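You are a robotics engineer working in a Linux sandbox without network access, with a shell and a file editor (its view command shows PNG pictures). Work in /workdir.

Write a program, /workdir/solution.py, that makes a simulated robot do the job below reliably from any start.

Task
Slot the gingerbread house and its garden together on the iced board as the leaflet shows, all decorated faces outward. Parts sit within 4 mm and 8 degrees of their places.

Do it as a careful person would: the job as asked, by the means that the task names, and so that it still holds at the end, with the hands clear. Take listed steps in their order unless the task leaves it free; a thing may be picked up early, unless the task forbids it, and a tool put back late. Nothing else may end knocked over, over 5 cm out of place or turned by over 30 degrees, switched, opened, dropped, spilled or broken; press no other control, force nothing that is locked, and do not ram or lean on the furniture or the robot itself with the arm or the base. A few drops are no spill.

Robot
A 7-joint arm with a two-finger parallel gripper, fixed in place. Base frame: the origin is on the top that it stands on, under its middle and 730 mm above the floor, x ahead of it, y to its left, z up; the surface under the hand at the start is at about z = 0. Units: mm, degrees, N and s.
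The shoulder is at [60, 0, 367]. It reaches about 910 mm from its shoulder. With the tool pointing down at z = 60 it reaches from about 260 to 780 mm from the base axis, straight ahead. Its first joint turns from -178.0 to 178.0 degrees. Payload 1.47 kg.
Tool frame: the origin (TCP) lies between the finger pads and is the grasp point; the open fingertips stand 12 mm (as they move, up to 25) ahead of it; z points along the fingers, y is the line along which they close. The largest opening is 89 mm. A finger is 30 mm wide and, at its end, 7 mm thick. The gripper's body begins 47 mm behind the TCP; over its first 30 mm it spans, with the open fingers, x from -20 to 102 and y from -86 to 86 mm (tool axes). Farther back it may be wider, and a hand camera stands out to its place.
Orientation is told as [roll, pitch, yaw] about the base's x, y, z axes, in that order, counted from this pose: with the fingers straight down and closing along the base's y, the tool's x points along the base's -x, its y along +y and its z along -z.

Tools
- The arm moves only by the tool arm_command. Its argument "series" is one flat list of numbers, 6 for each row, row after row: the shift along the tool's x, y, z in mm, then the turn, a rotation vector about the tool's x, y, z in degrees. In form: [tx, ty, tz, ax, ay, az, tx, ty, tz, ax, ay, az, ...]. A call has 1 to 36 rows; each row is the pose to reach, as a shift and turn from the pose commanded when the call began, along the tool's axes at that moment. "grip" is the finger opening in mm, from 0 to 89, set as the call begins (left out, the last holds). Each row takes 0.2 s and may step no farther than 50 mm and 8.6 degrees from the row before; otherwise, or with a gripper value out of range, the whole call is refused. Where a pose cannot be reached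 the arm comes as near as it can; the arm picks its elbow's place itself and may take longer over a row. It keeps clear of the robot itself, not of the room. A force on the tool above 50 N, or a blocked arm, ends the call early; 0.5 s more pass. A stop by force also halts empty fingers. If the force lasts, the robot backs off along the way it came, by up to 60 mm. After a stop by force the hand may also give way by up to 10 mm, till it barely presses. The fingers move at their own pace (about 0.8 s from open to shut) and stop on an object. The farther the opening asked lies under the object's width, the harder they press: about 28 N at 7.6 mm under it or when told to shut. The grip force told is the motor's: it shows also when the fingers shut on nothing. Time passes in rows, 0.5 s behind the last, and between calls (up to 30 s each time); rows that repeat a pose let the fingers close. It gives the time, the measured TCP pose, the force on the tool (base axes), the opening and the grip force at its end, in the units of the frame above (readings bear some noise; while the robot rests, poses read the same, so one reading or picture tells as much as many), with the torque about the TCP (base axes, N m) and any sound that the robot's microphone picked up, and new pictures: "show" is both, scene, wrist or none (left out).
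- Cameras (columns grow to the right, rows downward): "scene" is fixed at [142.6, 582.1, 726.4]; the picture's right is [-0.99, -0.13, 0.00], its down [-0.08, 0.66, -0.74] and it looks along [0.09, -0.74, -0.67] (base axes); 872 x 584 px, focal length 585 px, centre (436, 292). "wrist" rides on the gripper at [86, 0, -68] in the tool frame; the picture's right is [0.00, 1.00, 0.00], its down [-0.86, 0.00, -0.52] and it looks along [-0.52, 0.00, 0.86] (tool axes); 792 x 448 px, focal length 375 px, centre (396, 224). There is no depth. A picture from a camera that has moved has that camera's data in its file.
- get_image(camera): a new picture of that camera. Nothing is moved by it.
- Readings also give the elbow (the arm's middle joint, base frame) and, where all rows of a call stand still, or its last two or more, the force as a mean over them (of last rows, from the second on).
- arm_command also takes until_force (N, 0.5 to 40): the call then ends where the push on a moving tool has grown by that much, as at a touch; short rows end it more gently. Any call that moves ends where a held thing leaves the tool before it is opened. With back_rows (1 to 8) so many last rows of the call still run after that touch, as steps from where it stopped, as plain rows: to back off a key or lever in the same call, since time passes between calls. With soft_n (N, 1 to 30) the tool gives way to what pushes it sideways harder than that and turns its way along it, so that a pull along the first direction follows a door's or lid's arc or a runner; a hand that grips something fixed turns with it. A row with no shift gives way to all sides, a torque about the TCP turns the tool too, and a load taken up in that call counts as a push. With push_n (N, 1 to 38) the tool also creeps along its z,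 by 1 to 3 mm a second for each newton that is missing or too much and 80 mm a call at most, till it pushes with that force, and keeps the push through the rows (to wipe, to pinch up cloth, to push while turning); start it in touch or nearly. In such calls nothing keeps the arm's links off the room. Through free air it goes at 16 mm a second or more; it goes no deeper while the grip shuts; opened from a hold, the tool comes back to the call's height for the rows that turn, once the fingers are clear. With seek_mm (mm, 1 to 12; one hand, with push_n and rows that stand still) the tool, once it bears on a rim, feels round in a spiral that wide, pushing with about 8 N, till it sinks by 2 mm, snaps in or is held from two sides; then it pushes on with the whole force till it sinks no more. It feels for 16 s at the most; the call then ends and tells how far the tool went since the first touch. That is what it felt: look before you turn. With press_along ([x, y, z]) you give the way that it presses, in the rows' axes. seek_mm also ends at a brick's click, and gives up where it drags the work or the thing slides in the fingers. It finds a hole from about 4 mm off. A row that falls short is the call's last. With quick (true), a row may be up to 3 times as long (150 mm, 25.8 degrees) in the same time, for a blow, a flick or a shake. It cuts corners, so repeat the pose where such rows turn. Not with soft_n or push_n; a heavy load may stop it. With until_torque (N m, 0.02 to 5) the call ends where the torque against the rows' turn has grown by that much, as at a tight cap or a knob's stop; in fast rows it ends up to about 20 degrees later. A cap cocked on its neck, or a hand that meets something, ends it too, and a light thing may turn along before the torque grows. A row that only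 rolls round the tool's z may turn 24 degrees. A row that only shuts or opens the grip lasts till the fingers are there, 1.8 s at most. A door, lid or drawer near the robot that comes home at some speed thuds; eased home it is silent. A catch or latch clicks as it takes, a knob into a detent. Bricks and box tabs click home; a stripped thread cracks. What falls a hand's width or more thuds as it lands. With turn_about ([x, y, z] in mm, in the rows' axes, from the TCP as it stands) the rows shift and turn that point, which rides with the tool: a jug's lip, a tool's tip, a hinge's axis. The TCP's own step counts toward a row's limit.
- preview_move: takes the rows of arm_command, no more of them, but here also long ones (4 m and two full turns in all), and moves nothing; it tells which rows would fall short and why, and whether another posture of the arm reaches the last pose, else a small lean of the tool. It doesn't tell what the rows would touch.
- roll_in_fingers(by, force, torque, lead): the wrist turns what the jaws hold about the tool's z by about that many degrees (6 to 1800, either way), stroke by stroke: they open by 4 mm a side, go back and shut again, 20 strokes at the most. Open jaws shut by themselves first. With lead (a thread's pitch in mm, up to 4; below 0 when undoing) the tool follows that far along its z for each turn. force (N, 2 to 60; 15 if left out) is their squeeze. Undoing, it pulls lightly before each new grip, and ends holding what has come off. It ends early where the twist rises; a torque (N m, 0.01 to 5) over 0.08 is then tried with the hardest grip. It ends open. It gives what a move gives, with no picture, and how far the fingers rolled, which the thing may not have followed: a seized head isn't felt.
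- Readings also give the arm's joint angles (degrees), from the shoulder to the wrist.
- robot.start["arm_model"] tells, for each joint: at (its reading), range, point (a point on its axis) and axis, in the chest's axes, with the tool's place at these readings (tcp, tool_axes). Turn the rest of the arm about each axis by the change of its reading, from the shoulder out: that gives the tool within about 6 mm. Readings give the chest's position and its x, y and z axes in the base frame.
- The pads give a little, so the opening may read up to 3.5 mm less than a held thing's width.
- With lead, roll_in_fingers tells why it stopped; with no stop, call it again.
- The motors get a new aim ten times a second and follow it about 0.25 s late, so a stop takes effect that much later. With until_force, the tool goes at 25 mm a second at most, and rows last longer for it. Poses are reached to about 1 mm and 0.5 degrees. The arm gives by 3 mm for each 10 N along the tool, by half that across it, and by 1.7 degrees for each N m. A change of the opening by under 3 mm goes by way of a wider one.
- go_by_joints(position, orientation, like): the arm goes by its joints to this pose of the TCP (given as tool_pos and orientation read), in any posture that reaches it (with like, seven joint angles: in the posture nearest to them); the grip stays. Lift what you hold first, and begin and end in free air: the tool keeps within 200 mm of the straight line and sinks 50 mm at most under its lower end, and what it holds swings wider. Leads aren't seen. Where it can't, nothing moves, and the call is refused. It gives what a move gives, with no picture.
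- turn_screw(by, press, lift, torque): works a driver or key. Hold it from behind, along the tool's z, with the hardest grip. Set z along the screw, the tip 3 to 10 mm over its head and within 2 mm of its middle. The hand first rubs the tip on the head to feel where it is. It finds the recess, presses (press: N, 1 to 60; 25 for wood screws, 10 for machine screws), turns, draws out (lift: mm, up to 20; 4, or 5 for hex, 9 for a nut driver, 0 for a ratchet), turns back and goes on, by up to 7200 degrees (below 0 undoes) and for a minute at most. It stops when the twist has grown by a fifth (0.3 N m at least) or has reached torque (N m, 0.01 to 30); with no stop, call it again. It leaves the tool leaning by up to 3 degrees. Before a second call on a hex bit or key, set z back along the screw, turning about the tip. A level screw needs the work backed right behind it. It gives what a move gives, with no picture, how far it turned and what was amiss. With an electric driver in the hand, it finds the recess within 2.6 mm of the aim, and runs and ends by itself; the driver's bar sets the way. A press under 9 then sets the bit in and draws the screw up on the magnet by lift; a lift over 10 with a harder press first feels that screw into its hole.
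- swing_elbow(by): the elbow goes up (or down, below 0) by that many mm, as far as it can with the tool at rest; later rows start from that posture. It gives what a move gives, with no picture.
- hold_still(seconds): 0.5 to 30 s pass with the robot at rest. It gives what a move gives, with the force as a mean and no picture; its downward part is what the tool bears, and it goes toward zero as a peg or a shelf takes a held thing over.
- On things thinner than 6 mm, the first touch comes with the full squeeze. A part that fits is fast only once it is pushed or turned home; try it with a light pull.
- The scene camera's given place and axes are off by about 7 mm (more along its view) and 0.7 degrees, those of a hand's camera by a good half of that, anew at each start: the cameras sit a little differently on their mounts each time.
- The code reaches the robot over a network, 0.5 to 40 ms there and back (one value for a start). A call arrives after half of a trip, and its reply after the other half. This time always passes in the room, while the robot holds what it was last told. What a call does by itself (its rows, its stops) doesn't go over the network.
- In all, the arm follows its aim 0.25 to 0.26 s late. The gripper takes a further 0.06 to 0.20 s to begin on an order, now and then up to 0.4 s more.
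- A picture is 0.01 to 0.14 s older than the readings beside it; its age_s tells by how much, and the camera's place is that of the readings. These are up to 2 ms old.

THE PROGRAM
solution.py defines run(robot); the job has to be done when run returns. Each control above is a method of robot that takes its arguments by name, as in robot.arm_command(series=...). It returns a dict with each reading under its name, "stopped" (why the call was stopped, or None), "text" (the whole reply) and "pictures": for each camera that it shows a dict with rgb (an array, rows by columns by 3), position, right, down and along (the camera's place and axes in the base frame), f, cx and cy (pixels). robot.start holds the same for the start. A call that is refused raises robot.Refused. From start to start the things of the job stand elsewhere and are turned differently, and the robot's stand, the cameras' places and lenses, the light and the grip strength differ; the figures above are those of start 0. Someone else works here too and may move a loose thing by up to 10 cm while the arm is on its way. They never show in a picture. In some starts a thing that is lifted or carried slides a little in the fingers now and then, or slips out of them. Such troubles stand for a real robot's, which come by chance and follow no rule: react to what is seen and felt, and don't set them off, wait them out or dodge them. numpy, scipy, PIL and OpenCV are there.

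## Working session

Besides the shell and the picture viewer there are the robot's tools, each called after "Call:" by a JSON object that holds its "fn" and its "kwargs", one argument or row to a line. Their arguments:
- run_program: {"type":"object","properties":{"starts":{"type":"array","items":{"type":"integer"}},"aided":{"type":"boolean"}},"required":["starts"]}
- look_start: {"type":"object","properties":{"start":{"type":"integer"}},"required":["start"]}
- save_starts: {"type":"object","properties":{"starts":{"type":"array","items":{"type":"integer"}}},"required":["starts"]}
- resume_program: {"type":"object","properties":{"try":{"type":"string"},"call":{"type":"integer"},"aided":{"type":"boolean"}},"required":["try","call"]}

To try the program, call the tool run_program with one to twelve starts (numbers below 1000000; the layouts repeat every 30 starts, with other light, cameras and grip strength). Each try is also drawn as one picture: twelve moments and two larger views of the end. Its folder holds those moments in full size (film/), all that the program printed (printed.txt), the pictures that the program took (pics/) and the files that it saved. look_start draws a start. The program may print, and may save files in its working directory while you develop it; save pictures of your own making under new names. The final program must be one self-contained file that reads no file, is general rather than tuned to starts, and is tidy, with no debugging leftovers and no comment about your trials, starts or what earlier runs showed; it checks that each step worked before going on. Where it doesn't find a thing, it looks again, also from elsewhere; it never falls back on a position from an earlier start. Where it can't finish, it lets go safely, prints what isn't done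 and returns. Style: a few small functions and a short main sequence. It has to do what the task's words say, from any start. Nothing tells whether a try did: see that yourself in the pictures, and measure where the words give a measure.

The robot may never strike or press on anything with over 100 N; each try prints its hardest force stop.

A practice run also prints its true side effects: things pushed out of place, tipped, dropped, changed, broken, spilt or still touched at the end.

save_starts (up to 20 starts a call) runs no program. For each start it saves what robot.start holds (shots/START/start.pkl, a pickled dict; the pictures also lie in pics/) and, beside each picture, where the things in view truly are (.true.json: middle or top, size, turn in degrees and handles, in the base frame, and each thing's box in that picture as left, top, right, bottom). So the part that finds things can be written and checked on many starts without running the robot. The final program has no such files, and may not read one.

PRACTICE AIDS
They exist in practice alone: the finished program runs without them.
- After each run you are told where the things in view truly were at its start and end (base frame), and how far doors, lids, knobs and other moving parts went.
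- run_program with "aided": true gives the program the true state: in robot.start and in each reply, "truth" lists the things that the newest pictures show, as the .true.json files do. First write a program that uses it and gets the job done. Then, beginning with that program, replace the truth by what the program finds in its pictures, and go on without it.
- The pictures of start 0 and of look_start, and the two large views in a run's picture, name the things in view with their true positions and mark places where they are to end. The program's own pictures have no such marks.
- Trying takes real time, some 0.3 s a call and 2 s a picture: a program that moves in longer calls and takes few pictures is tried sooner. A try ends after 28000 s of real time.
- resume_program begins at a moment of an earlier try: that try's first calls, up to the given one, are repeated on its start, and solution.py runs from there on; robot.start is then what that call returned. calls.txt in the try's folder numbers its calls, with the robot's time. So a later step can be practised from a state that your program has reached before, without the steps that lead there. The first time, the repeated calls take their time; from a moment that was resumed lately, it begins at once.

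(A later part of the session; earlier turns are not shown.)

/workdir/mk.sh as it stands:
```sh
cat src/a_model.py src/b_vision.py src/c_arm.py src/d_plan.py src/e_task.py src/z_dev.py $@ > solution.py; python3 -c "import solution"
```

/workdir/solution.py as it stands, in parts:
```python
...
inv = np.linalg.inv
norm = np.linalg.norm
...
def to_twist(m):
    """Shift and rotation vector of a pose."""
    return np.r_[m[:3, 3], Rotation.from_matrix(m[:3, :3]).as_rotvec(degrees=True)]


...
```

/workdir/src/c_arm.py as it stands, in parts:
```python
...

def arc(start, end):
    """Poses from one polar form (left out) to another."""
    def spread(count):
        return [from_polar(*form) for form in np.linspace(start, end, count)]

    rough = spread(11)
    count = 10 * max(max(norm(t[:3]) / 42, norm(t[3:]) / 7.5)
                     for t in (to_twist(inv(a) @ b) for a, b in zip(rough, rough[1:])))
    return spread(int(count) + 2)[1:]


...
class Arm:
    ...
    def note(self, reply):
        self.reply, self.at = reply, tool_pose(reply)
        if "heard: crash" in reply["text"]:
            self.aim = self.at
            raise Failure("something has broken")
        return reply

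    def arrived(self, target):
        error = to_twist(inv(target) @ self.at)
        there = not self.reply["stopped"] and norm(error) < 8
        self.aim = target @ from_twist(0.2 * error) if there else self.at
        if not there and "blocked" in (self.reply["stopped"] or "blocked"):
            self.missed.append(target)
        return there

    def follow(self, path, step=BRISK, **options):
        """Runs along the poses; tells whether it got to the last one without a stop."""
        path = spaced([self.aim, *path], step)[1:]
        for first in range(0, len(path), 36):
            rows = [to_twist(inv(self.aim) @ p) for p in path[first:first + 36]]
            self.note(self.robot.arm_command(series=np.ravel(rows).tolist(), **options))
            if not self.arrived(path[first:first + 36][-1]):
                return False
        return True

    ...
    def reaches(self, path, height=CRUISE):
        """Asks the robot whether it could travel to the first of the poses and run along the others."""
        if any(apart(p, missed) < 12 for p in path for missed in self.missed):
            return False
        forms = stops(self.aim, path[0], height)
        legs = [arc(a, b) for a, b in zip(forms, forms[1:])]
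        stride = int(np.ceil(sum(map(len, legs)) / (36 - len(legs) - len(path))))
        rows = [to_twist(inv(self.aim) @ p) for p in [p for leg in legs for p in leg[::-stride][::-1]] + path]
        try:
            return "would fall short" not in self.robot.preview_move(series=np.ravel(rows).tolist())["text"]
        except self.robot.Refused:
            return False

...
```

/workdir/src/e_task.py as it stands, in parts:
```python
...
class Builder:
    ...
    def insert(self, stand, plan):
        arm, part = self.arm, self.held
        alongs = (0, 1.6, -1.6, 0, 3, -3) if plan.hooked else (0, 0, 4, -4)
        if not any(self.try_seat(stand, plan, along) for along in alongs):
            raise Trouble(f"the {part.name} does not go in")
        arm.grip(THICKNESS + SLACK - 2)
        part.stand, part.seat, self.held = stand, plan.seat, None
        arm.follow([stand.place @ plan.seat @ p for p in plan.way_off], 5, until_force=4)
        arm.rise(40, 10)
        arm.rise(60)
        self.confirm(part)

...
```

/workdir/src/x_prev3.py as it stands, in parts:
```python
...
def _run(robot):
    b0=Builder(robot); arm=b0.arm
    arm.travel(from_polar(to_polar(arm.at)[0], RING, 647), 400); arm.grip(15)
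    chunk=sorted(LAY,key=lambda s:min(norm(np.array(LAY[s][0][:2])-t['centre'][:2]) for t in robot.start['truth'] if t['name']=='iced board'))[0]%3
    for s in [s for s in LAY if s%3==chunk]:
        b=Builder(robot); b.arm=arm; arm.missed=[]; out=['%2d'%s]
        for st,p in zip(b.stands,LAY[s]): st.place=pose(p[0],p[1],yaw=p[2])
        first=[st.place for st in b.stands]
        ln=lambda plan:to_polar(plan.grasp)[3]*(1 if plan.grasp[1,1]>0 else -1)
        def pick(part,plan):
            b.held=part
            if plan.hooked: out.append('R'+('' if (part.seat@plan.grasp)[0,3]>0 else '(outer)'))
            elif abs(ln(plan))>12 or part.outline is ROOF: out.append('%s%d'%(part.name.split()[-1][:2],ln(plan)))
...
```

```bash
cd /workdir && python3 - <<'EOF'
p='src/c_arm.py'; s=open(p).read()
s=s.replace('''        rows = [to_twist(inv(self.aim) @ p) for p in [p for leg in legs for p in leg[::-stride][::-1]] + path]
        try:
            return "would fall short" not in self.robot.preview_move(series=np.ravel(rows).tolist())["text"]
''','''        way = [p for leg in legs for p in leg[::-stride][::-1]] + path
        try:
            return "would fall short" not in self.robot.preview_move(series=series(self.aim, way))["text"]
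''')
s=s.replace('''            rows = [to_twist(inv(self.aim) @ p) for p in path[first:first + 36]]
            self.note(self.robot.arm_command(series=np.ravel(rows).tolist(), **options))
            if not self.arrived(path[first:first + 36][-1]):
''','''            rows = path[first:first + 36]
            self.note(self.robot.arm_command(series=series(self.aim, rows), **options))
            if not self.arrived(rows[-1]):
''')
s=s.replace('''def arc(start, end):''','''def series(start, path):
    """The poses as the robot takes them; a turn that passes half a circle goes on counting."""
    rows = [np.zeros(6)]
    for twist in (to_twist(inv(start) @ p) for p in path):
        other_way = twist * np.repeat([1, 1 - 360 / max(norm(twist[3:]), 1e-9)], 3)
        rows.append(min(twist, other_way, key=lambda row: norm(row - rows[-1])))
    return np.ravel(rows[1:]).tolist()


def arc(start, end):''')
open(p,'w').write(s)
EOF
sh mk.sh src/x_prev3.py; sed -i 's/for s in \[s for s in LAY if s%3==chunk\]/for s in LAY/' solution.py
```

```text
(no output)
```

Call:
{"fn": "run_program", "kwargs": {
  "starts": [0],
  "aided": true
}}

```text
start 0: the program ran to its end; ended at 573 s after 2101 calls; force stops 0; side effects: none; picture: runs/044_start0/film.png
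truly, at the start (base frame, mm): iced board middle [292.0, -118.0, 10.0], turned -94.0 degrees; ridge biscuit middle [357.0, -483.0, 36.0], turned -110.0 degrees; door gable middle [327.0, 212.0, 63.0], turned -86.0 degrees; window gable middle [366.0, 214.0, 63.0], turned -86.0 degrees; chimney biscuit middle [192.0, -513.0, 36.0], turned -110.0 degrees; gingerbread man middle [296.0, -371.0, 44.0], turned -110.0 degrees; snowman biscuit middle [267.0, -450.0, 45.0], turned -110.0 degrees; wall biscuit middle [171.0, 201.0, 43.0], turned -86.0 degrees; roof biscuit middle [249.0, 206.0, 56.0], turned -86.0 degrees; forked tree biscuit middle [237.0, -530.0, 47.0], turned -110.0 degrees; pointed tree biscuit middle [341.0, -387.0, 51.0], turned -110.0 degrees; fence biscuit middle [251.0, -354.0, 30.0], turned -110.0 degrees; wall biscuit middle [210.0, 204.0, 43.0], turned -86.0 degrees; roof biscuit middle [288.0, 209.0, 56.0], turned -86.0 degrees; forked tree biscuit middle [282.0, -547.0, 47.0], turned -110.0 degrees; pointed tree biscuit middle [312.0, -467.0, 51.0], turned -110.0 degrees
truly, at the end (base frame, mm): iced board middle [292.0, -118.0, 10.0], turned -94.0 degrees; ridge biscuit middle [357.0, -483.0, 36.0], turned -110.0 degrees; door gable middle [327.0, 212.0, 63.0], turned -86.0 degrees; window gable middle [366.0, 214.0, 63.0], turned -86.0 degrees; chimney biscuit middle [192.0, -513.0, 36.0], turned -110.0 degrees; gingerbread man middle [296.0, -371.0, 44.0], turned -110.0 degrees; snowman biscuit middle [267.0, -450.0, 45.0], turned -110.0 degrees; wall biscuit middle [171.0, 201.0, 43.0], turned -86.0 degrees; roof biscuit middle [249.0, 206.0, 56.0], turned -86.0 degrees; forked tree biscuit middle [237.0, -530.0, 47.0], turned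 -110.0 degrees; pointed tree biscuit middle [341.0, -387.0, 51.0], turned -110.0 degrees; fence biscuit middle [251.0, -354.0, 30.0], turned -110.0 degrees; wall biscuit middle [210.0, 204.0, 43.0], turned -86.0 degrees; roof biscuit middle [288.0, 209.0, 56.0], turned -86.0 degrees; forked tree biscuit middle [282.0, -547.0, 47.0], turned -110.0 degrees; pointed tree biscuit middle [312.0, -467.0, 51.0], turned -110.0 degrees
 0 ri14 R ro0 R fe34 ma-44 | moved [0, 0, 0]
 1 ga-19 ri15 R ro0 R [b-18 -25+] [b+9 24+] fe-14 sn35 | moved [10, 0, 0]
 2 ri15 R ro0 R [b-16 -25+] fe-24 ma-34 sn39 | moved [7, 0, 0]
 3 ri15 R ro0 R [b+29 24+] fe-24 ma-15 sn40 | moved [13, 0, 0]
 4 ri19 R ro-10 R [b+40 34+] [b-11 -25+] fe-14 fe19 | moved [25, 0, 0]
 5 ga-14 ri15 R ro0 R [b+45 24+] fe-19 ma-15 sn40 | moved [23, 0, 0]
 6 ri19 R ro-10 R [b+37 34+] fe-14 | moved [18, 0, 0]
 7 ri19 R ro0 R [b+46 24+] [s-50 24+] fe24 fe19 ma-39 | moved [23, 0, 31]
 8 ri19 R R [b+26 24+] fe34 fe14 ma-15 | moved [12, 0, 0]
 9 wa24 wa14 ri19 R ro14 R | moved [0, 0, 0]
10 wa-19 ga14 ri15 R ro0 R [b-38 -25+] fe-24 fe-19 ma-39 sn20 | moved [19, 0, 0]
11 ga29 ri15 R ro-5 R [b-35 -25+] fe25 sn40 | moved [17, 0, 0]
12 ri19 R ro-10 R [b+23 24+] fe-19 fe14 | moved [11, 0, 0]
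13 ga24 ga19 ri19 ro0 R R fe-35 [s-30 24+] fe24 | moved [0, 0, 30]
14 ri19 R ro-10 R [b+53 24+] [b-10 -25+] fe19 fe19 | moved [32, 0, 0]
15 ri19 R ro0 R [s-53 -25+] fe19 fe39 sn49 | moved [0, 0, 34]
16 ri15 R ro-10 R fe20 sn34 | moved [0, 0, 0]
17 ri19 R ro-5 R fe14 | moved [0, 0, 0]
18 ga19 ri15 R ro0 R [b-24 -25+] fe-19 fe-19 ma-34 sn20 | moved [11, 0, 0]
19 ri19 R ro-10 R fe-34 [s-12 -25+] fe19 | moved [0, 0, 11]
20 ri19 R ro-10 R [b+27 24+] [b-14 -25+] fe-19 | moved [20, 0, 0]
21 ri19 R ro0 R [b-37 -25+] fe-39 ma-44 | moved [18, 0, 0]
22 ri15 R ro-10 R [b-28 -25+] [b+17 24+] fe30 [s-12 25-] [s-12 25-] [s-12 24+] sn49 | moved [21, 0, 22]
23 ga14 ri15 R ro0 R [b-10 -25+] fe-24 fe-19 ma-44 sn20 | moved [3, 0, 0]
24 ri19 R R [b+18 24+] fe-14 fe19 | moved [8, 0, 0]
25 ga24 ri15 R ro0 R [b-41 -25+] [b+16 24+] fe-19 [s-12 25-] ma-15 sn30 | moved [28, 0, 7]
26 wa-24 ri-19 R ro0 R | moved [0, 0, 0]
27 ga-19 ri15 R ro0 R [b+20 24+] fe-14 fe-19 ma-25 sn30 | moved [9, 0, 0]
28 ri15 ro-10 R(outer) R(outer) fe-14 fe-19 ma-34 sn20 | moved [0, 0, 0]
29 ri19 R ro0 R fe24 [s-12 24+] [s-12 24+] | moved [0, 0, 15]
cpu 59 clock 570.4 last:  570.4 c2101 #0 snowman plan 0 lean [-10.00 0.00]
```

```bash
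cd /workdir && sed -i 's/else (0, 0, 4, -4)/else (0, 0, 4, -4, 0)/' src/e_task.py && sh mk.sh && rm -rf src_045 && cp -r src src_045
```

```text
(no output)
```

Call:
{"fn": "run_program", "kwargs": {
  "starts": [218,234,227,222,233,235,237,220,232,229,223,238]
}}

```text
start 218: the program ran to its end; ended at 1541 s after 1308 calls; force stops 0; side effects: ginger roof1 broken; picture: runs/045_start218/film.png
truly, at the start (base frame, mm): iced board middle [252.0, 331.0, 10.0], turned -83.0 degrees; ridge biscuit middle [373.0, 4.0, 36.0], turned -76.0 degrees; door gable middle [305.0, 662.0, 63.0], turned -93.0 degrees; window gable middle [344.0, 660.0, 63.0], turned -93.0 degrees; chimney biscuit middle [253.0, -113.0, 36.0], turned -76.0 degrees; gingerbread man middle [260.0, 64.0, 44.0], turned -76.0 degrees; snowman biscuit middle [280.0, -19.0, 45.0], turned -76.0 degrees; wall biscuit middle [149.0, 669.0, 43.0], turned -93.0 degrees; roof biscuit middle [227.0, 665.0, 56.0], turned -93.0 degrees; forked tree biscuit middle [300.0, -101.0, 47.0], turned -76.0 degrees; pointed tree biscuit middle [307.0, 75.0, 51.0], turned -76.0 degrees; fence biscuit middle [213.0, 53.0, 30.0], turned -76.0 degrees; wall biscuit middle [188.0, 667.0, 43.0], turned -93.0 degrees; roof biscuit middle [266.0, 663.0, 56.0], turned -93.0 degrees; forked tree biscuit middle [346.0, -90.0, 47.0], turned -76.0 degrees; pointed tree biscuit middle [327.0, -7.0, 51.0], turned -76.0 degrees
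truly, at the end (base frame, mm): iced board middle [252.0, 331.0, 10.0], turned -83.0 degrees; ridge biscuit middle [281.0, 334.0, 137.0], turned 8.0 degrees; door gable middle [237.0, 328.0, 76.0], turned -82.0 degrees; window gable middle [326.0, 341.0, 76.0], turned 97.0 degrees; gingerbread man middle [260.0, 64.0, 44.0], turned -76.0 degrees; wall biscuit middle [276.0, 379.0, 44.0], turned -172.0 degrees; roof biscuit middle [2699.0, 8043.0, -60737.0], turned -47.0 degrees; pointed tree biscuit middle [307.0, 75.0, 51.0], turned -76.0 degrees; fence biscuit middle [213.0, 53.0, 30.0], turned -76.0 degrees; wall biscuit middle [287.0, 290.0, 44.0], turned 8.0 degrees; roof biscuit middle [287.0, 290.0, 100.0], turned 8.0 degrees; forked tree biscuit middle [346.0, -90.0, 47.0], turned -76.0 degrees; pointed tree biscuit middle [327.0, -7.0, 51.0], turned -76.0 degrees
Trying again: the left roof does not go in
Not finished: something has broken.
Not done: the left roof
Not done: the chimney
Not done: the left forked tree
Not done: the right forked tree
Not done: the left pointed tree
Not done: the right pointed tree
Not done: the left fence
Not done: the right fence
Not done: the gingerbread man
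Not done: the snowman
cpu 10 clock 1540.6 last: 1536.6 c1303 #62   HEARD heard: crash

start 234: the program ran to its end; ended at 762 s after 607 calls; force stops 0; side effects: ginger roof2 broken; picture: runs/045_start234/film.png
truly, at the start (base frame, mm): iced board middle [266.0, 342.0, 10.0], turned -86.0 degrees; ridge biscuit middle [404.0, -7.0, 36.0], turned -86.0 degrees; door gable middle [271.0, 638.0, 63.0], turned -83.0 degrees; window gable middle [309.0, 643.0, 63.0], turned -83.0 degrees; chimney biscuit middle [267.0, -103.0, 36.0], turned -86.0 degrees; gingerbread man middle [302.0, 70.0, 44.0], turned -86.0 degrees; snowman biscuit middle [309.0, -15.0, 45.0], turned -86.0 degrees; wall biscuit middle [116.0, 621.0, 43.0], turned -83.0 degrees; roof biscuit middle [193.0, 630.0, 56.0], turned -83.0 degrees; forked tree biscuit middle [315.0, -99.0, 47.0], turned -86.0 degrees; pointed tree biscuit middle [350.0, 74.0, 51.0], turned -86.0 degrees; fence biscuit middle [254.0, 66.0, 30.0], turned -86.0 degrees; wall biscuit middle [154.0, 625.0, 43.0], turned -83.0 degrees; roof biscuit middle [232.0, 634.0, 56.0], turned -83.0 degrees; forked tree biscuit middle [363.0, -96.0, 47.0], turned -86.0 degrees; pointed tree biscuit middle [357.0, -11.0, 51.0], turned -86.0 degrees
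truly, at the end (base frame, mm): iced board middle [266.0, 342.0, 10.0], turned -86.0 degrees; ridge biscuit middle [295.0, 344.0, 137.0], turned 3.0 degrees; door gable middle [251.0, 341.0, 76.0], turned -85.0 degrees; window gable middle [340.0, 347.0, 76.0], turned 95.0 degrees; chimney biscuit middle [267.0, -103.0, 36.0], turned -86.0 degrees; gingerbread man middle [302.0, 70.0, 44.0], turned -86.0 degrees; snowman biscuit middle [309.0, -15.0, 45.0], turned -86.0 degrees; wall biscuit middle [292.0, 389.0, 44.0], turned -176.0 degrees; roof biscuit middle [193.0, 629.0, 56.0], turned -83.0 degrees; forked tree biscuit middle [315.0, -99.0, 47.0], turned -86.0 degrees; pointed tree biscuit middle [350.0, 74.0, 51.0], turned -86.0 degrees; fence biscuit middle [254.0, 66.0, 30.0], turned -86.0 degrees; wall biscuit middle [299.0, 299.0, 44.0], turned 4.0 degrees; roof biscuit middle [3629.0, 8090.0, -60709.0], turned 19.0 degrees; forked tree biscuit middle [363.0, -96.0, 47.0], turned -86.0 degrees; pointed tree biscuit middle [357.0, -11.0, 51.0], turned -86.0 degrees
Trying again: the arm did not get down to the board
Not finished: something has broken.
Not done: the right roof
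Not done: the left roof
Not done: the chimney
Not done: the left forked tree
Not done: the right forked tree
Not done: the left pointed tree
Not done: the right pointed tree
Not done: the left fence
Not done: the right fence
Not done: the gingerbread man
Not done: the snowman
cpu 7 clock 762.1 last:  758.2 c603 #48   held - 0.00

start 227: the program ran to its end; ended at 1324 s after 990 calls; force stops 0; side effects: none; picture: runs/045_start227/film.png
truly, at the start (base frame, mm): iced board middle [405.0, 73.0, 10.0], turned -139.0 degrees; ridge biscuit middle [287.0, -291.0, 36.0], turned -119.0 degrees; door gable middle [689.0, 231.0, 63.0], turned -135.0 degrees; window gable middle [717.0, 204.0, 63.0], turned -135.0 degrees; chimney biscuit middle [120.0, -295.0, 36.0], turned -119.0 degrees; gingerbread man middle [245.0, -170.0, 44.0], turned -119.0 degrees; snowman biscuit middle [203.0, -244.0, 45.0], turned -119.0 degrees; wall biscuit middle [579.0, 342.0, 43.0], turned -135.0 degrees; roof biscuit middle [634.0, 287.0, 56.0], turned -135.0 degrees; forked tree biscuit middle [162.0, -318.0, 47.0], turned -119.0 degrees; pointed tree biscuit middle [287.0, -193.0, 51.0], turned -119.0 degrees; fence biscuit middle [203.0, -146.0, 30.0], turned -119.0 degrees; wall biscuit middle [607.0, 314.0, 43.0], turned -135.0 degrees; roof biscuit middle [662.0, 259.0, 56.0], turned -135.0 degrees; forked tree biscuit middle [204.0, -342.0, 47.0], turned -119.0 degrees; pointed tree biscuit middle [245.0, -268.0, 51.0], turned -119.0 degrees
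truly, at the end (base frame, mm): iced board middle [405.0, 73.0, 10.0], turned -139.0 degrees; ridge biscuit middle [425.0, 50.0, 137.0], turned -49.0 degrees; door gable middle [396.0, 84.0, 76.0], turned -139.0 degrees; window gable middle [454.0, 16.0, 76.0], turned 41.0 degrees; chimney biscuit middle [425.0, 50.0, 165.0], turned -139.0 degrees; gingerbread man middle [383.0, 163.0, 46.0], turned -139.0 degrees; snowman biscuit middle [319.0, 107.0, 47.0], turned -139.0 degrees; wall biscuit middle [459.0, 80.0, 44.0], turned 131.0 degrees; roof biscuit middle [459.0, 79.0, 100.0], turned 131.0 degrees; forked tree biscuit middle [332.0, -29.0, 48.0], turned -140.0 degrees; pointed tree biscuit middle [517.0, 129.0, 64.0], turned -49.0 degrees; fence biscuit middle [438.0, 210.0, 31.0], turned -139.0 degrees; wall biscuit middle [391.0, 21.0, 44.0], turned -49.0 degrees; roof biscuit middle [391.0, 21.0, 100.0], turned -49.0 degrees; forked tree biscuit middle [517.0, 130.0, 48.0], turned -139.0 degrees; pointed tree biscuit middle [332.0, -29.0, 64.0], turned -49.0 degrees
cpu 12 clock 1324.3 last: 1324.3 c987 #108   find again board 0.96 [1.43 0.18 -0.15]

start 222: the program ran to its end; ended at 1438 s after 1095 calls; force stops 0; side effects: none; picture: runs/045_start222/film.png
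truly, at the start (base frame, mm): iced board middle [267.0, 221.0, 10.0], turned -89.0 degrees; ridge biscuit middle [342.0, -138.0, 36.0], turned -110.0 degrees; door gable middle [235.0, 546.0, 63.0], turned -88.0 degrees; window gable middle [274.0, 548.0, 63.0], turned -88.0 degrees; chimney biscuit middle [177.0, -168.0, 36.0], turned -110.0 degrees; gingerbread man middle [281.0, -25.0, 44.0], turned -110.0 degrees; snowman biscuit middle [252.0, -105.0, 45.0], turned -110.0 degrees; wall biscuit middle [79.0, 541.0, 43.0], turned -88.0 degrees; roof biscuit middle [157.0, 543.0, 56.0], turned -88.0 degrees; forked tree biscuit middle [223.0, -185.0, 47.0], turned -110.0 degrees; pointed tree biscuit middle [326.0, -41.0, 51.0], turned -110.0 degrees; fence biscuit middle [236.0, -9.0, 30.0], turned -110.0 degrees; wall biscuit middle [118.0, 542.0, 43.0], turned -88.0 degrees; roof biscuit middle [196.0, 545.0, 56.0], turned -88.0 degrees; forked tree biscuit middle [268.0, -201.0, 47.0], turned -110.0 degrees; pointed tree biscuit middle [297.0, -121.0, 51.0], turned -110.0 degrees
truly, at the end (base frame, mm): iced board middle [279.0, 221.0, 10.0], turned -85.0 degrees; ridge biscuit middle [308.0, 223.0, 137.0], turned 4.0 degrees; door gable middle [264.0, 220.0, 76.0], turned -86.0 degrees; window gable middle [353.0, 226.0, 76.0], turned 94.0 degrees; chimney biscuit middle [308.0, 223.0, 165.0], turned -85.0 degrees; gingerbread man middle [193.0, 256.0, 46.0], turned -85.0 degrees; snowman biscuit middle [200.0, 173.0, 47.0], turned -85.0 degrees; wall biscuit middle [305.0, 268.0, 44.0], turned -176.0 degrees; roof biscuit middle [305.0, 267.0, 100.0], turned -176.0 degrees; forked tree biscuit middle [318.0, 102.0, 48.0], turned -86.0 degrees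; pointed tree biscuit middle [299.0, 346.0, 64.0], turned 4.0 degrees; fence biscuit middle [188.0, 329.0, 31.0], turned 95.0 degrees; wall biscuit middle [312.0, 179.0, 44.0], turned 4.0 degrees; roof biscuit middle [311.0, 179.0, 100.0], turned 4.0 degrees; forked tree biscuit middle [299.0, 346.0, 48.0], turned -86.0 degrees; pointed tree biscuit middle [318.0, 103.0, 64.0], turned 4.0 degrees
Trying again: the fingers met something above the right fence
cpu 14 clock 1437.7 last: 1437.7 c1093 #114   find again board 0.84 [-0.20 0.10 -0.02]

start 233: the program ran to its end; ended at 1437 s after 1072 calls; force stops 0; side effects: none; picture: runs/045_start233/film.png
truly, at the start (base frame, mm): iced board middle [270.0, -68.0, 10.0], turned -96.0 degrees; ridge biscuit middle [306.0, -407.0, 36.0], turned -98.0 degrees; door gable middle [401.0, 239.0, 63.0], turned -86.0 degrees; window gable middle [440.0, 241.0, 63.0], turned -86.0 degrees; chimney biscuit middle [152.0, -472.0, 36.0], turned -98.0 degrees; gingerbread man middle [223.0, -310.0, 44.0], turned -98.0 degrees; snowman biscuit middle [211.0, -394.0, 45.0], turned -98.0 degrees; wall biscuit middle [245.0, 229.0, 43.0], turned -86.0 degrees; roof biscuit middle [323.0, 234.0, 56.0], turned -86.0 degrees; forked tree biscuit middle [200.0, -478.0, 47.0], turned -98.0 degrees; pointed tree biscuit middle [270.0, -316.0, 51.0], turned -98.0 degrees; fence biscuit middle [175.0, -303.0, 30.0], turned -98.0 degrees; wall biscuit middle [284.0, 231.0, 43.0], turned -86.0 degrees; roof biscuit middle [362.0, 236.0, 56.0], turned -86.0 degrees; forked tree biscuit middle [247.0, -484.0, 47.0], turned -98.0 degrees; pointed tree biscuit middle [259.0, -400.0, 51.0], turned -98.0 degrees
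truly, at the end (base frame, mm): iced board middle [273.0, -69.0, 10.0], turned -97.0 degrees; ridge biscuit middle [302.0, -73.0, 137.0], turned -7.0 degrees; door gable middle [257.0, -67.0, 76.0], turned -97.0 degrees; window gable middle [347.0, -78.0, 76.0], turned 83.0 degrees; chimney biscuit middle [302.0, -73.0, 165.0], turned -97.0 degrees; gingerbread man middle [197.0, -17.0, 46.0], turned -98.0 degrees; snowman biscuit middle [186.0, -100.0, 47.0], turned -97.0 degrees; wall biscuit middle [308.0, -28.0, 44.0], turned 173.0 degrees; roof biscuit middle [308.0, -29.0, 100.0], turned 173.0 degrees; forked tree biscuit middle [287.0, -193.0, 48.0], turned -97.0 degrees; pointed tree biscuit middle [318.0, 48.0, 64.0], turned -7.0 degrees; fence biscuit middle [206.0, 56.0, 31.0], turned -97.0 degrees; wall biscuit middle [296.0, -117.0, 44.0], turned -7.0 degrees; roof biscuit middle [296.0, -117.0, 100.0], turned -7.0 degrees; forked tree biscuit middle [318.0, 48.0, 48.0], turned -97.0 degrees; pointed tree biscuit middle [287.0, -193.0, 64.0], turned -8.0 degrees
cpu 13 clock 1436.8 last: 1436.8 c1069 #112   find again board 0.88 [-0.13 0.02 -0.07]

start 235: the program ran to its end; ended at 1327 s after 1028 calls; force stops 0; side effects: none; picture: runs/045_start235/film.png
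truly, at the start (base frame, mm): iced board middle [261.0, -4.0, 10.0], turned -85.0 degrees; ridge biscuit middle [213.0, -325.0, 36.0], turned -79.0 degrees; door gable middle [318.0, 304.0, 63.0], turned -88.0 degrees; window gable middle [357.0, 306.0, 63.0], turned -88.0 degrees; chimney biscuit middle [88.0, -436.0, 36.0], turned -79.0 degrees; gingerbread man middle [103.0, -260.0, 44.0], turned -79.0 degrees; snowman biscuit middle [119.0, -344.0, 45.0], turned -79.0 degrees; wall biscuit middle [162.0, 299.0, 43.0], turned -88.0 degrees; roof biscuit middle [240.0, 302.0, 56.0], turned -88.0 degrees; forked tree biscuit middle [135.0, -427.0, 47.0], turned -79.0 degrees; pointed tree biscuit middle [150.0, -251.0, 51.0], turned -79.0 degrees; fence biscuit middle [56.0, -269.0, 30.0], turned -79.0 degrees; wall biscuit middle [201.0, 300.0, 43.0], turned -88.0 degrees; roof biscuit middle [279.0, 303.0, 56.0], turned -88.0 degrees; forked tree biscuit middle [182.0, -418.0, 47.0], turned -79.0 degrees; pointed tree biscuit middle [166.0, -335.0, 51.0], turned -79.0 degrees
truly, at the end (base frame, mm): iced board middle [288.0, -3.0, 10.0], turned -90.0 degrees; ridge biscuit middle [318.0, -3.0, 137.0], turned 1.0 degrees; door gable middle [273.0, -3.0, 76.0], turned -90.0 degrees; window gable middle [363.0, -3.0, 76.0], turned 90.0 degrees; chimney biscuit middle [318.0, -3.0, 165.0], turned -90.0 degrees; gingerbread man middle [206.0, 39.0, 46.0], turned -90.0 degrees; snowman biscuit middle [206.0, -45.0, 47.0], turned -90.0 degrees; wall biscuit middle [318.0, 42.0, 44.0], turned -180.0 degrees; roof biscuit middle [318.0, 41.0, 100.0], turned -180.0 degrees; forked tree biscuit middle [318.0, -125.0, 48.0], turned -90.0 degrees; pointed tree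 biscuit middle [319.0, 119.0, 64.0], turned 0.0 degrees; fence biscuit middle [207.0, 112.0, 31.0], turned 90.0 degrees; wall biscuit middle [318.0, -48.0, 44.0], turned 0.0 degrees; roof biscuit middle [319.0, -47.0, 100.0], turned 0.0 degrees; forked tree biscuit middle [319.0, 119.0, 48.0], turned 90.0 degrees; pointed tree biscuit middle [318.0, -125.0, 64.0], turned 1.0 degrees
cpu 14 clock 1327.3 last: 1327.3 c1025 #117   find again board 0.91 [-0.76 -0.32 -0.08]

start 237: the program ran to its end; ended at 1357 s after 1012 calls; force stops 0; side effects: none; picture: runs/045_start237/film.png
truly, at the start (base frame, mm): iced board middle [280.0, -9.0, 10.0], turned -94.0 degrees; ridge biscuit middle [298.0, -356.0, 36.0], turned -77.0 degrees; door gable middle [303.0, 300.0, 63.0], turned -95.0 degrees; window gable middle [342.0, 297.0, 63.0], turned -95.0 degrees; chimney biscuit middle [177.0, -472.0, 36.0], turned -77.0 degrees; gingerbread man middle [185.0, -295.0, 44.0], turned -77.0 degrees; snowman biscuit middle [204.0, -378.0, 45.0], turned -77.0 degrees; roof biscuit middle [225.0, 307.0, 56.0], turned -95.0 degrees; forked tree biscuit middle [224.0, -461.0, 47.0], turned -77.0 degrees; pointed tree biscuit middle [231.0, -284.0, 51.0], turned -77.0 degrees; fence biscuit middle [138.0, -306.0, 30.0], turned -77.0 degrees; roof biscuit middle [264.0, 303.0, 56.0], turned -95.0 degrees; forked tree biscuit middle [271.0, -450.0, 47.0], turned -77.0 degrees; pointed tree biscuit middle [251.0, -367.0, 51.0], turned -77.0 degrees; fence biscuit middle [158.0, -389.0, 30.0], turned -77.0 degrees; small biscuit holder middle [228.0, -372.0, 9.0], turned -77.0 degrees
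truly, at the end (base frame, mm): iced board middle [290.0, -9.0, 10.0], turned -91.0 degrees; ridge biscuit middle [320.0, -9.0, 137.0], turned 0.0 degrees; door gable middle [275.0, -8.0, 76.0], turned -90.0 degrees; window gable middle [365.0, -9.0, 76.0], turned 90.0 degrees; chimney biscuit middle [320.0, -8.0, 165.0], turned -91.0 degrees; gingerbread man middle [209.0, 34.0, 46.0], turned -91.0 degrees; snowman biscuit middle [207.0, -50.0, 47.0], turned -90.0 degrees; wall biscuit middle [320.0, 36.0, 44.0], turned 180.0 degrees; roof biscuit middle [320.0, 36.0, 100.0], turned 180.0 degrees; forked tree biscuit middle [318.0, -131.0, 48.0], turned -91.0 degrees; pointed tree biscuit middle [322.0, 113.0, 64.0], turned -1.0 degrees; fence biscuit middle [209.0, 107.0, 31.0], turned -90.0 degrees; wall biscuit middle [319.0, -54.0, 44.0], turned 0.0 degrees; roof biscuit middle [320.0, -53.0, 100.0], turned 0.0 degrees; forked tree biscuit middle [321.0, 113.0, 48.0], turned 89.0 degrees; pointed tree biscuit middle [319.0, -131.0, 64.0], turned -1.0 degrees
cpu 13 clock 1356.9 last: 1356.9 c1009 #111   find again board 0.95 [-0.79 0.26 0.10]

start 220: the program ran to its end; ended at 1762 s after 1339 calls; force stops 0; side effects: none; picture: runs/045_start220/film.png
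truly, at the start (base frame, mm): iced board middle [260.0, -67.0, 10.0], turned -87.0 degrees; ridge biscuit middle [290.0, -390.0, 36.0], turned -63.0 degrees; door gable middle [313.0, 245.0, 63.0], turned -89.0 degrees; window gable middle [352.0, 246.0, 63.0], turned -89.0 degrees; chimney biscuit middle [202.0, -531.0, 36.0], turned -63.0 degrees; gingerbread man middle [166.0, -358.0, 44.0], turned -63.0 degrees; snowman biscuit middle [205.0, -434.0, 45.0], turned -63.0 degrees; wall biscuit middle [157.0, 242.0, 43.0], turned -89.0 degrees; roof biscuit middle [235.0, 243.0, 56.0], turned -89.0 degrees; forked tree biscuit middle [244.0, -509.0, 47.0], turned -63.0 degrees; pointed tree biscuit middle [209.0, -336.0, 51.0], turned -63.0 degrees; fence biscuit middle [123.0, -380.0, 30.0], turned -63.0 degrees; wall biscuit middle [196.0, 242.0, 43.0], turned -89.0 degrees; roof biscuit middle [274.0, 244.0, 56.0], turned -89.0 degrees; forked tree biscuit middle [287.0, -487.0, 47.0], turned -63.0 degrees; pointed tree biscuit middle [248.0, -412.0, 51.0], turned -63.0 degrees
truly, at the end (base frame, mm): iced board middle [280.0, -67.0, 10.0], turned -93.0 degrees; ridge biscuit middle [310.0, -67.0, 137.0], turned -2.0 degrees; door gable middle [265.0, -66.0, 76.0], turned -93.0 degrees; window gable middle [354.0, -69.0, 76.0], turned 87.0 degrees; chimney biscuit middle [310.0, -68.0, 165.0], turned -92.0 degrees; gingerbread man middle [200.0, -20.0, 46.0], turned -93.0 degrees; snowman biscuit middle [195.0, -104.0, 47.0], turned -93.0 degrees; wall biscuit middle [312.0, -23.0, 44.0], turned 178.0 degrees; roof biscuit middle [311.0, -23.0, 100.0], turned 178.0 degrees; forked tree biscuit middle [304.0, -190.0, 48.0], turned -93.0 degrees; pointed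 tree biscuit middle [316.0, 54.0, 64.0], turned -2.0 degrees; fence biscuit middle [204.0, 52.0, 31.0], turned -93.0 degrees; wall biscuit middle [307.0, -113.0, 44.0], turned -2.0 degrees; roof biscuit middle [308.0, -112.0, 100.0], turned -2.0 degrees; forked tree biscuit middle [316.0, 54.0, 48.0], turned 88.0 degrees; pointed tree biscuit middle [304.0, -189.0, 64.0], turned -2.0 degrees
cpu 15 clock 1761.8 last: 1761.8 c1336 #115   find again board 0.87 [0.42 0.20 -0.11]

start 232: the program ran to its end; ended at 1390 s after 1118 calls; force stops 0; side effects: none; picture: runs/045_start232/film.png
truly, at the start (base frame, mm): iced board middle [268.0, 123.0, 10.0], turned -88.0 degrees; ridge biscuit middle [284.0, -205.0, 36.0], turned -74.0 degrees; door gable middle [309.0, 418.0, 63.0], turned -105.0 degrees; window gable middle [347.0, 408.0, 63.0], turned -105.0 degrees; chimney biscuit middle [169.0, -327.0, 36.0], turned -74.0 degrees; gingerbread man middle [168.0, -151.0, 44.0], turned -74.0 degrees; snowman biscuit middle [191.0, -232.0, 45.0], turned -74.0 degrees; wall biscuit middle [159.0, 458.0, 43.0], turned -105.0 degrees; roof biscuit middle [234.0, 438.0, 56.0], turned -105.0 degrees; forked tree biscuit middle [215.0, -314.0, 47.0], turned -74.0 degrees; pointed tree biscuit middle [214.0, -137.0, 51.0], turned -74.0 degrees; fence biscuit middle [122.0, -164.0, 30.0], turned -74.0 degrees; wall biscuit middle [196.0, 448.0, 43.0], turned -105.0 degrees; roof biscuit middle [272.0, 428.0, 56.0], turned -105.0 degrees; forked tree biscuit middle [261.0, -300.0, 47.0], turned -74.0 degrees; pointed tree biscuit middle [237.0, -219.0, 51.0], turned -74.0 degrees
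truly, at the end (base frame, mm): iced board middle [290.0, 123.0, 10.0], turned -90.0 degrees; ridge biscuit middle [320.0, 123.0, 137.0], turned 1.0 degrees; door gable middle [275.0, 123.0, 76.0], turned -90.0 degrees; window gable middle [365.0, 123.0, 76.0], turned 90.0 degrees; chimney biscuit middle [320.0, 123.0, 165.0], turned -90.0 degrees; gingerbread man middle [208.0, 165.0, 46.0], turned -90.0 degrees; snowman biscuit middle [208.0, 81.0, 47.0], turned -90.0 degrees; wall biscuit middle [320.0, 168.0, 44.0], turned -180.0 degrees; roof biscuit middle [320.0, 167.0, 100.0], turned -179.0 degrees; forked tree biscuit middle [320.0, 1.0, 48.0], turned -90.0 degrees; pointed tree biscuit middle [320.0, 245.0, 64.0], turned 0.0 degrees; fence biscuit middle [209.0, 239.0, 31.0], turned 90.0 degrees; wall biscuit middle [320.0, 78.0, 44.0], turned 0.0 degrees; roof biscuit middle [320.0, 79.0, 100.0], turned 1.0 degrees; forked tree biscuit middle [321.0, 245.0, 48.0], turned 90.0 degrees; pointed tree biscuit middle [320.0, 1.0, 64.0], turned 0.0 degrees
cpu 16 clock 1389.8 last: 1389.8 c1115 #123   find again board 0.91 [-0.53 -0.38 -0.02]

start 229: the program ran to its end; ended at 1527 s after 1166 calls; force stops 0; side effects: none; picture: runs/045_start229/film.png
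truly, at the start (base frame, mm): iced board middle [312.0, 243.0, 10.0], turned -87.0 degrees; ridge biscuit middle [342.0, -93.0, 36.0], turned -94.0 degrees; door gable middle [289.0, 549.0, 63.0], turned -90.0 degrees; window gable middle [328.0, 549.0, 63.0], turned -90.0 degrees; chimney biscuit middle [192.0, -167.0, 36.0], turned -94.0 degrees; gingerbread man middle [252.0, -1.0, 44.0], turned -94.0 degrees; snowman biscuit middle [246.0, -86.0, 45.0], turned -94.0 degrees; wall biscuit middle [133.0, 548.0, 43.0], turned -90.0 degrees; roof biscuit middle [211.0, 549.0, 56.0], turned -90.0 degrees; forked tree biscuit middle [240.0, -171.0, 47.0], turned -94.0 degrees; pointed tree biscuit middle [300.0, -5.0, 51.0], turned -94.0 degrees; fence biscuit middle [204.0, 2.0, 30.0], turned -94.0 degrees; wall biscuit middle [172.0, 549.0, 43.0], turned -90.0 degrees; roof biscuit middle [250.0, 549.0, 56.0], turned -90.0 degrees; forked tree biscuit middle [288.0, -174.0, 47.0], turned -94.0 degrees; pointed tree biscuit middle [294.0, -89.0, 51.0], turned -94.0 degrees
truly, at the end (base frame, mm): iced board middle [312.0, 243.0, 10.0], turned -87.0 degrees; ridge biscuit middle [341.0, 244.0, 137.0], turned 3.0 degrees; door gable middle [297.0, 242.0, 76.0], turned -87.0 degrees; window gable middle [387.0, 246.0, 76.0], turned 93.0 degrees; chimney biscuit middle [341.0, 244.0, 165.0], turned -87.0 degrees; gingerbread man middle [227.0, 280.0, 46.0], turned -87.0 degrees; snowman biscuit middle [233.0, 197.0, 47.0], turned -87.0 degrees; wall biscuit middle [339.0, 289.0, 44.0], turned -177.0 degrees; roof biscuit middle [339.0, 288.0, 100.0], turned -177.0 degrees; forked tree biscuit middle [349.0, 123.0, 48.0], turned -87.0 degrees; pointed tree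 biscuit middle [335.0, 366.0, 64.0], turned 3.0 degrees; fence biscuit middle [224.0, 353.0, 31.0], turned -87.0 degrees; wall biscuit middle [344.0, 199.0, 44.0], turned 3.0 degrees; roof biscuit middle [344.0, 199.0, 100.0], turned 3.0 degrees; forked tree biscuit middle [335.0, 366.0, 48.0], turned -87.0 degrees; pointed tree biscuit middle [348.0, 123.0, 64.0], turned 3.0 degrees
cpu 13 clock 1526.7 last: 1526.7 c1165 #108   find again board 0.85 [0.94 -0.30 0.01]

start 223: the program ran to its end; ended at 1528 s after 1249 calls; force stops 0; side effects: none; picture: runs/045_start223/film.png
truly, at the start (base frame, mm): iced board middle [500.0, 93.0, 10.0], turned -135.0 degrees; ridge biscuit middle [313.0, -160.0, 36.0], turned -110.0 degrees; door gable middle [717.0, 332.0, 63.0], turned -116.0 degrees; window gable middle [752.0, 315.0, 63.0], turned -116.0 degrees; chimney biscuit middle [148.0, -189.0, 36.0], turned -110.0 degrees; gingerbread man middle [253.0, -47.0, 44.0], turned -110.0 degrees; snowman biscuit middle [223.0, -126.0, 45.0], turned -110.0 degrees; wall biscuit middle [576.0, 400.0, 43.0], turned -116.0 degrees; roof biscuit middle [647.0, 366.0, 56.0], turned -116.0 degrees; forked tree biscuit middle [193.0, -206.0, 47.0], turned -110.0 degrees; pointed tree biscuit middle [298.0, -63.0, 51.0], turned -110.0 degrees; fence biscuit middle [208.0, -30.0, 30.0], turned -110.0 degrees; wall biscuit middle [611.0, 383.0, 43.0], turned -116.0 degrees; roof biscuit middle [682.0, 349.0, 56.0], turned -116.0 degrees; forked tree biscuit middle [238.0, -223.0, 47.0], turned -110.0 degrees; pointed tree biscuit middle [268.0, -143.0, 51.0], turned -110.0 degrees
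truly, at the end (base frame, mm): iced board middle [500.0, 93.0, 10.0], turned -135.0 degrees; ridge biscuit middle [522.0, 72.0, 137.0], turned -45.0 degrees; door gable middle [490.0, 104.0, 76.0], turned -135.0 degrees; window gable middle [554.0, 41.0, 76.0], turned 45.0 degrees; chimney biscuit middle [522.0, 72.0, 165.0], turned -134.0 degrees; gingerbread man middle [472.0, 180.0, 46.0], turned -135.0 degrees; snowman biscuit middle [412.0, 121.0, 47.0], turned -135.0 degrees; wall biscuit middle [553.0, 104.0, 44.0], turned 135.0 degrees; roof biscuit middle [553.0, 104.0, 100.0], turned 135.0 degrees; forked tree biscuit middle [436.0, -14.0, 48.0], turned -135.0 degrees; pointed tree biscuit middle [608.0, 158.0, 64.0], turned -45.0 degrees; fence biscuit middle [522.0, 233.0, 31.0], turned -135.0 degrees; wall biscuit middle [490.0, 40.0, 44.0], turned -45.0 degrees; roof biscuit middle [490.0, 41.0, 100.0], turned -45.0 degrees; forked tree biscuit middle [608.0, 158.0, 48.0], turned -135.0 degrees; pointed tree biscuit middle [436.0, -14.0, 64.0], turned -45.0 degrees
cpu 14 clock 1528.3 last: 1528.3 c1246 #110   find again board 0.93 [1.29 0.14 -0.08]

start 238: the program ran to its end; ended at 1313 s after 1005 calls; force stops 0; side effects: none; picture: runs/045_start238/film.png
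truly, at the start (base frame, mm): iced board middle [309.0, -15.0, 10.0], turned -89.0 degrees; ridge biscuit middle [372.0, -336.0, 36.0], turned -59.0 degrees; chimney biscuit middle [294.0, -483.0, 36.0], turned -59.0 degrees; gingerbread man middle [246.0, -313.0, 44.0], turned -59.0 degrees; snowman biscuit middle [290.0, -386.0, 45.0], turned -59.0 degrees; wall biscuit middle [92.0, 306.0, 43.0], turned -98.0 degrees; roof biscuit middle [169.0, 295.0, 56.0], turned -98.0 degrees; forked tree biscuit middle [335.0, -458.0, 47.0], turned -59.0 degrees; pointed tree biscuit middle [287.0, -288.0, 51.0], turned -59.0 degrees; fence biscuit middle [205.0, -338.0, 30.0], turned -59.0 degrees; wall biscuit middle [131.0, 300.0, 43.0], turned -98.0 degrees; roof biscuit middle [208.0, 290.0, 56.0], turned -98.0 degrees; forked tree biscuit middle [376.0, -433.0, 47.0], turned -59.0 degrees; pointed tree biscuit middle [331.0, -361.0, 51.0], turned -59.0 degrees; fence biscuit middle [249.0, -411.0, 30.0], turned -59.0 degrees; gingerbread house leaflet middle [603.0, -77.0, 133.0], turned -95.0 degrees
truly, at the end (base frame, mm): iced board middle [309.0, -15.0, 10.0], turned -89.0 degrees; ridge biscuit middle [339.0, -15.0, 137.0], turned 1.0 degrees; door gable middle [294.0, -15.0, 76.0], turned -89.0 degrees; window gable middle [384.0, -14.0, 76.0], turned 91.0 degrees; chimney biscuit middle [339.0, -14.0, 165.0], turned -89.0 degrees; gingerbread man middle [227.0, 25.0, 46.0], turned -89.0 degrees; snowman biscuit middle [227.0, -59.0, 47.0], turned -89.0 degrees; wall biscuit middle [338.0, 30.0, 44.0], turned -179.0 degrees; roof biscuit middle [339.0, 30.0, 100.0], turned -179.0 degrees; forked tree biscuit middle [342.0, -137.0, 48.0], turned -89.0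 degrees; pointed tree biscuit middle [337.0, 106.0, 64.0], turned 1.0 degrees; fence biscuit middle [224.0, 97.0, 31.0], turned -89.0 degrees; wall biscuit middle [340.0, -60.0, 44.0], turned 1.0 degrees; roof biscuit middle [340.0, -59.0, 100.0], turned 1.0 degrees; forked tree biscuit middle [337.0, 107.0, 48.0], turned 91.0 degrees; pointed tree biscuit middle [342.0, -137.0, 64.0], turned 1.0 degrees
cpu 13 clock 1313.0 last: 1313.0 c1004 #109   find again board 0.87 [1.09 0.69 0.02]
```

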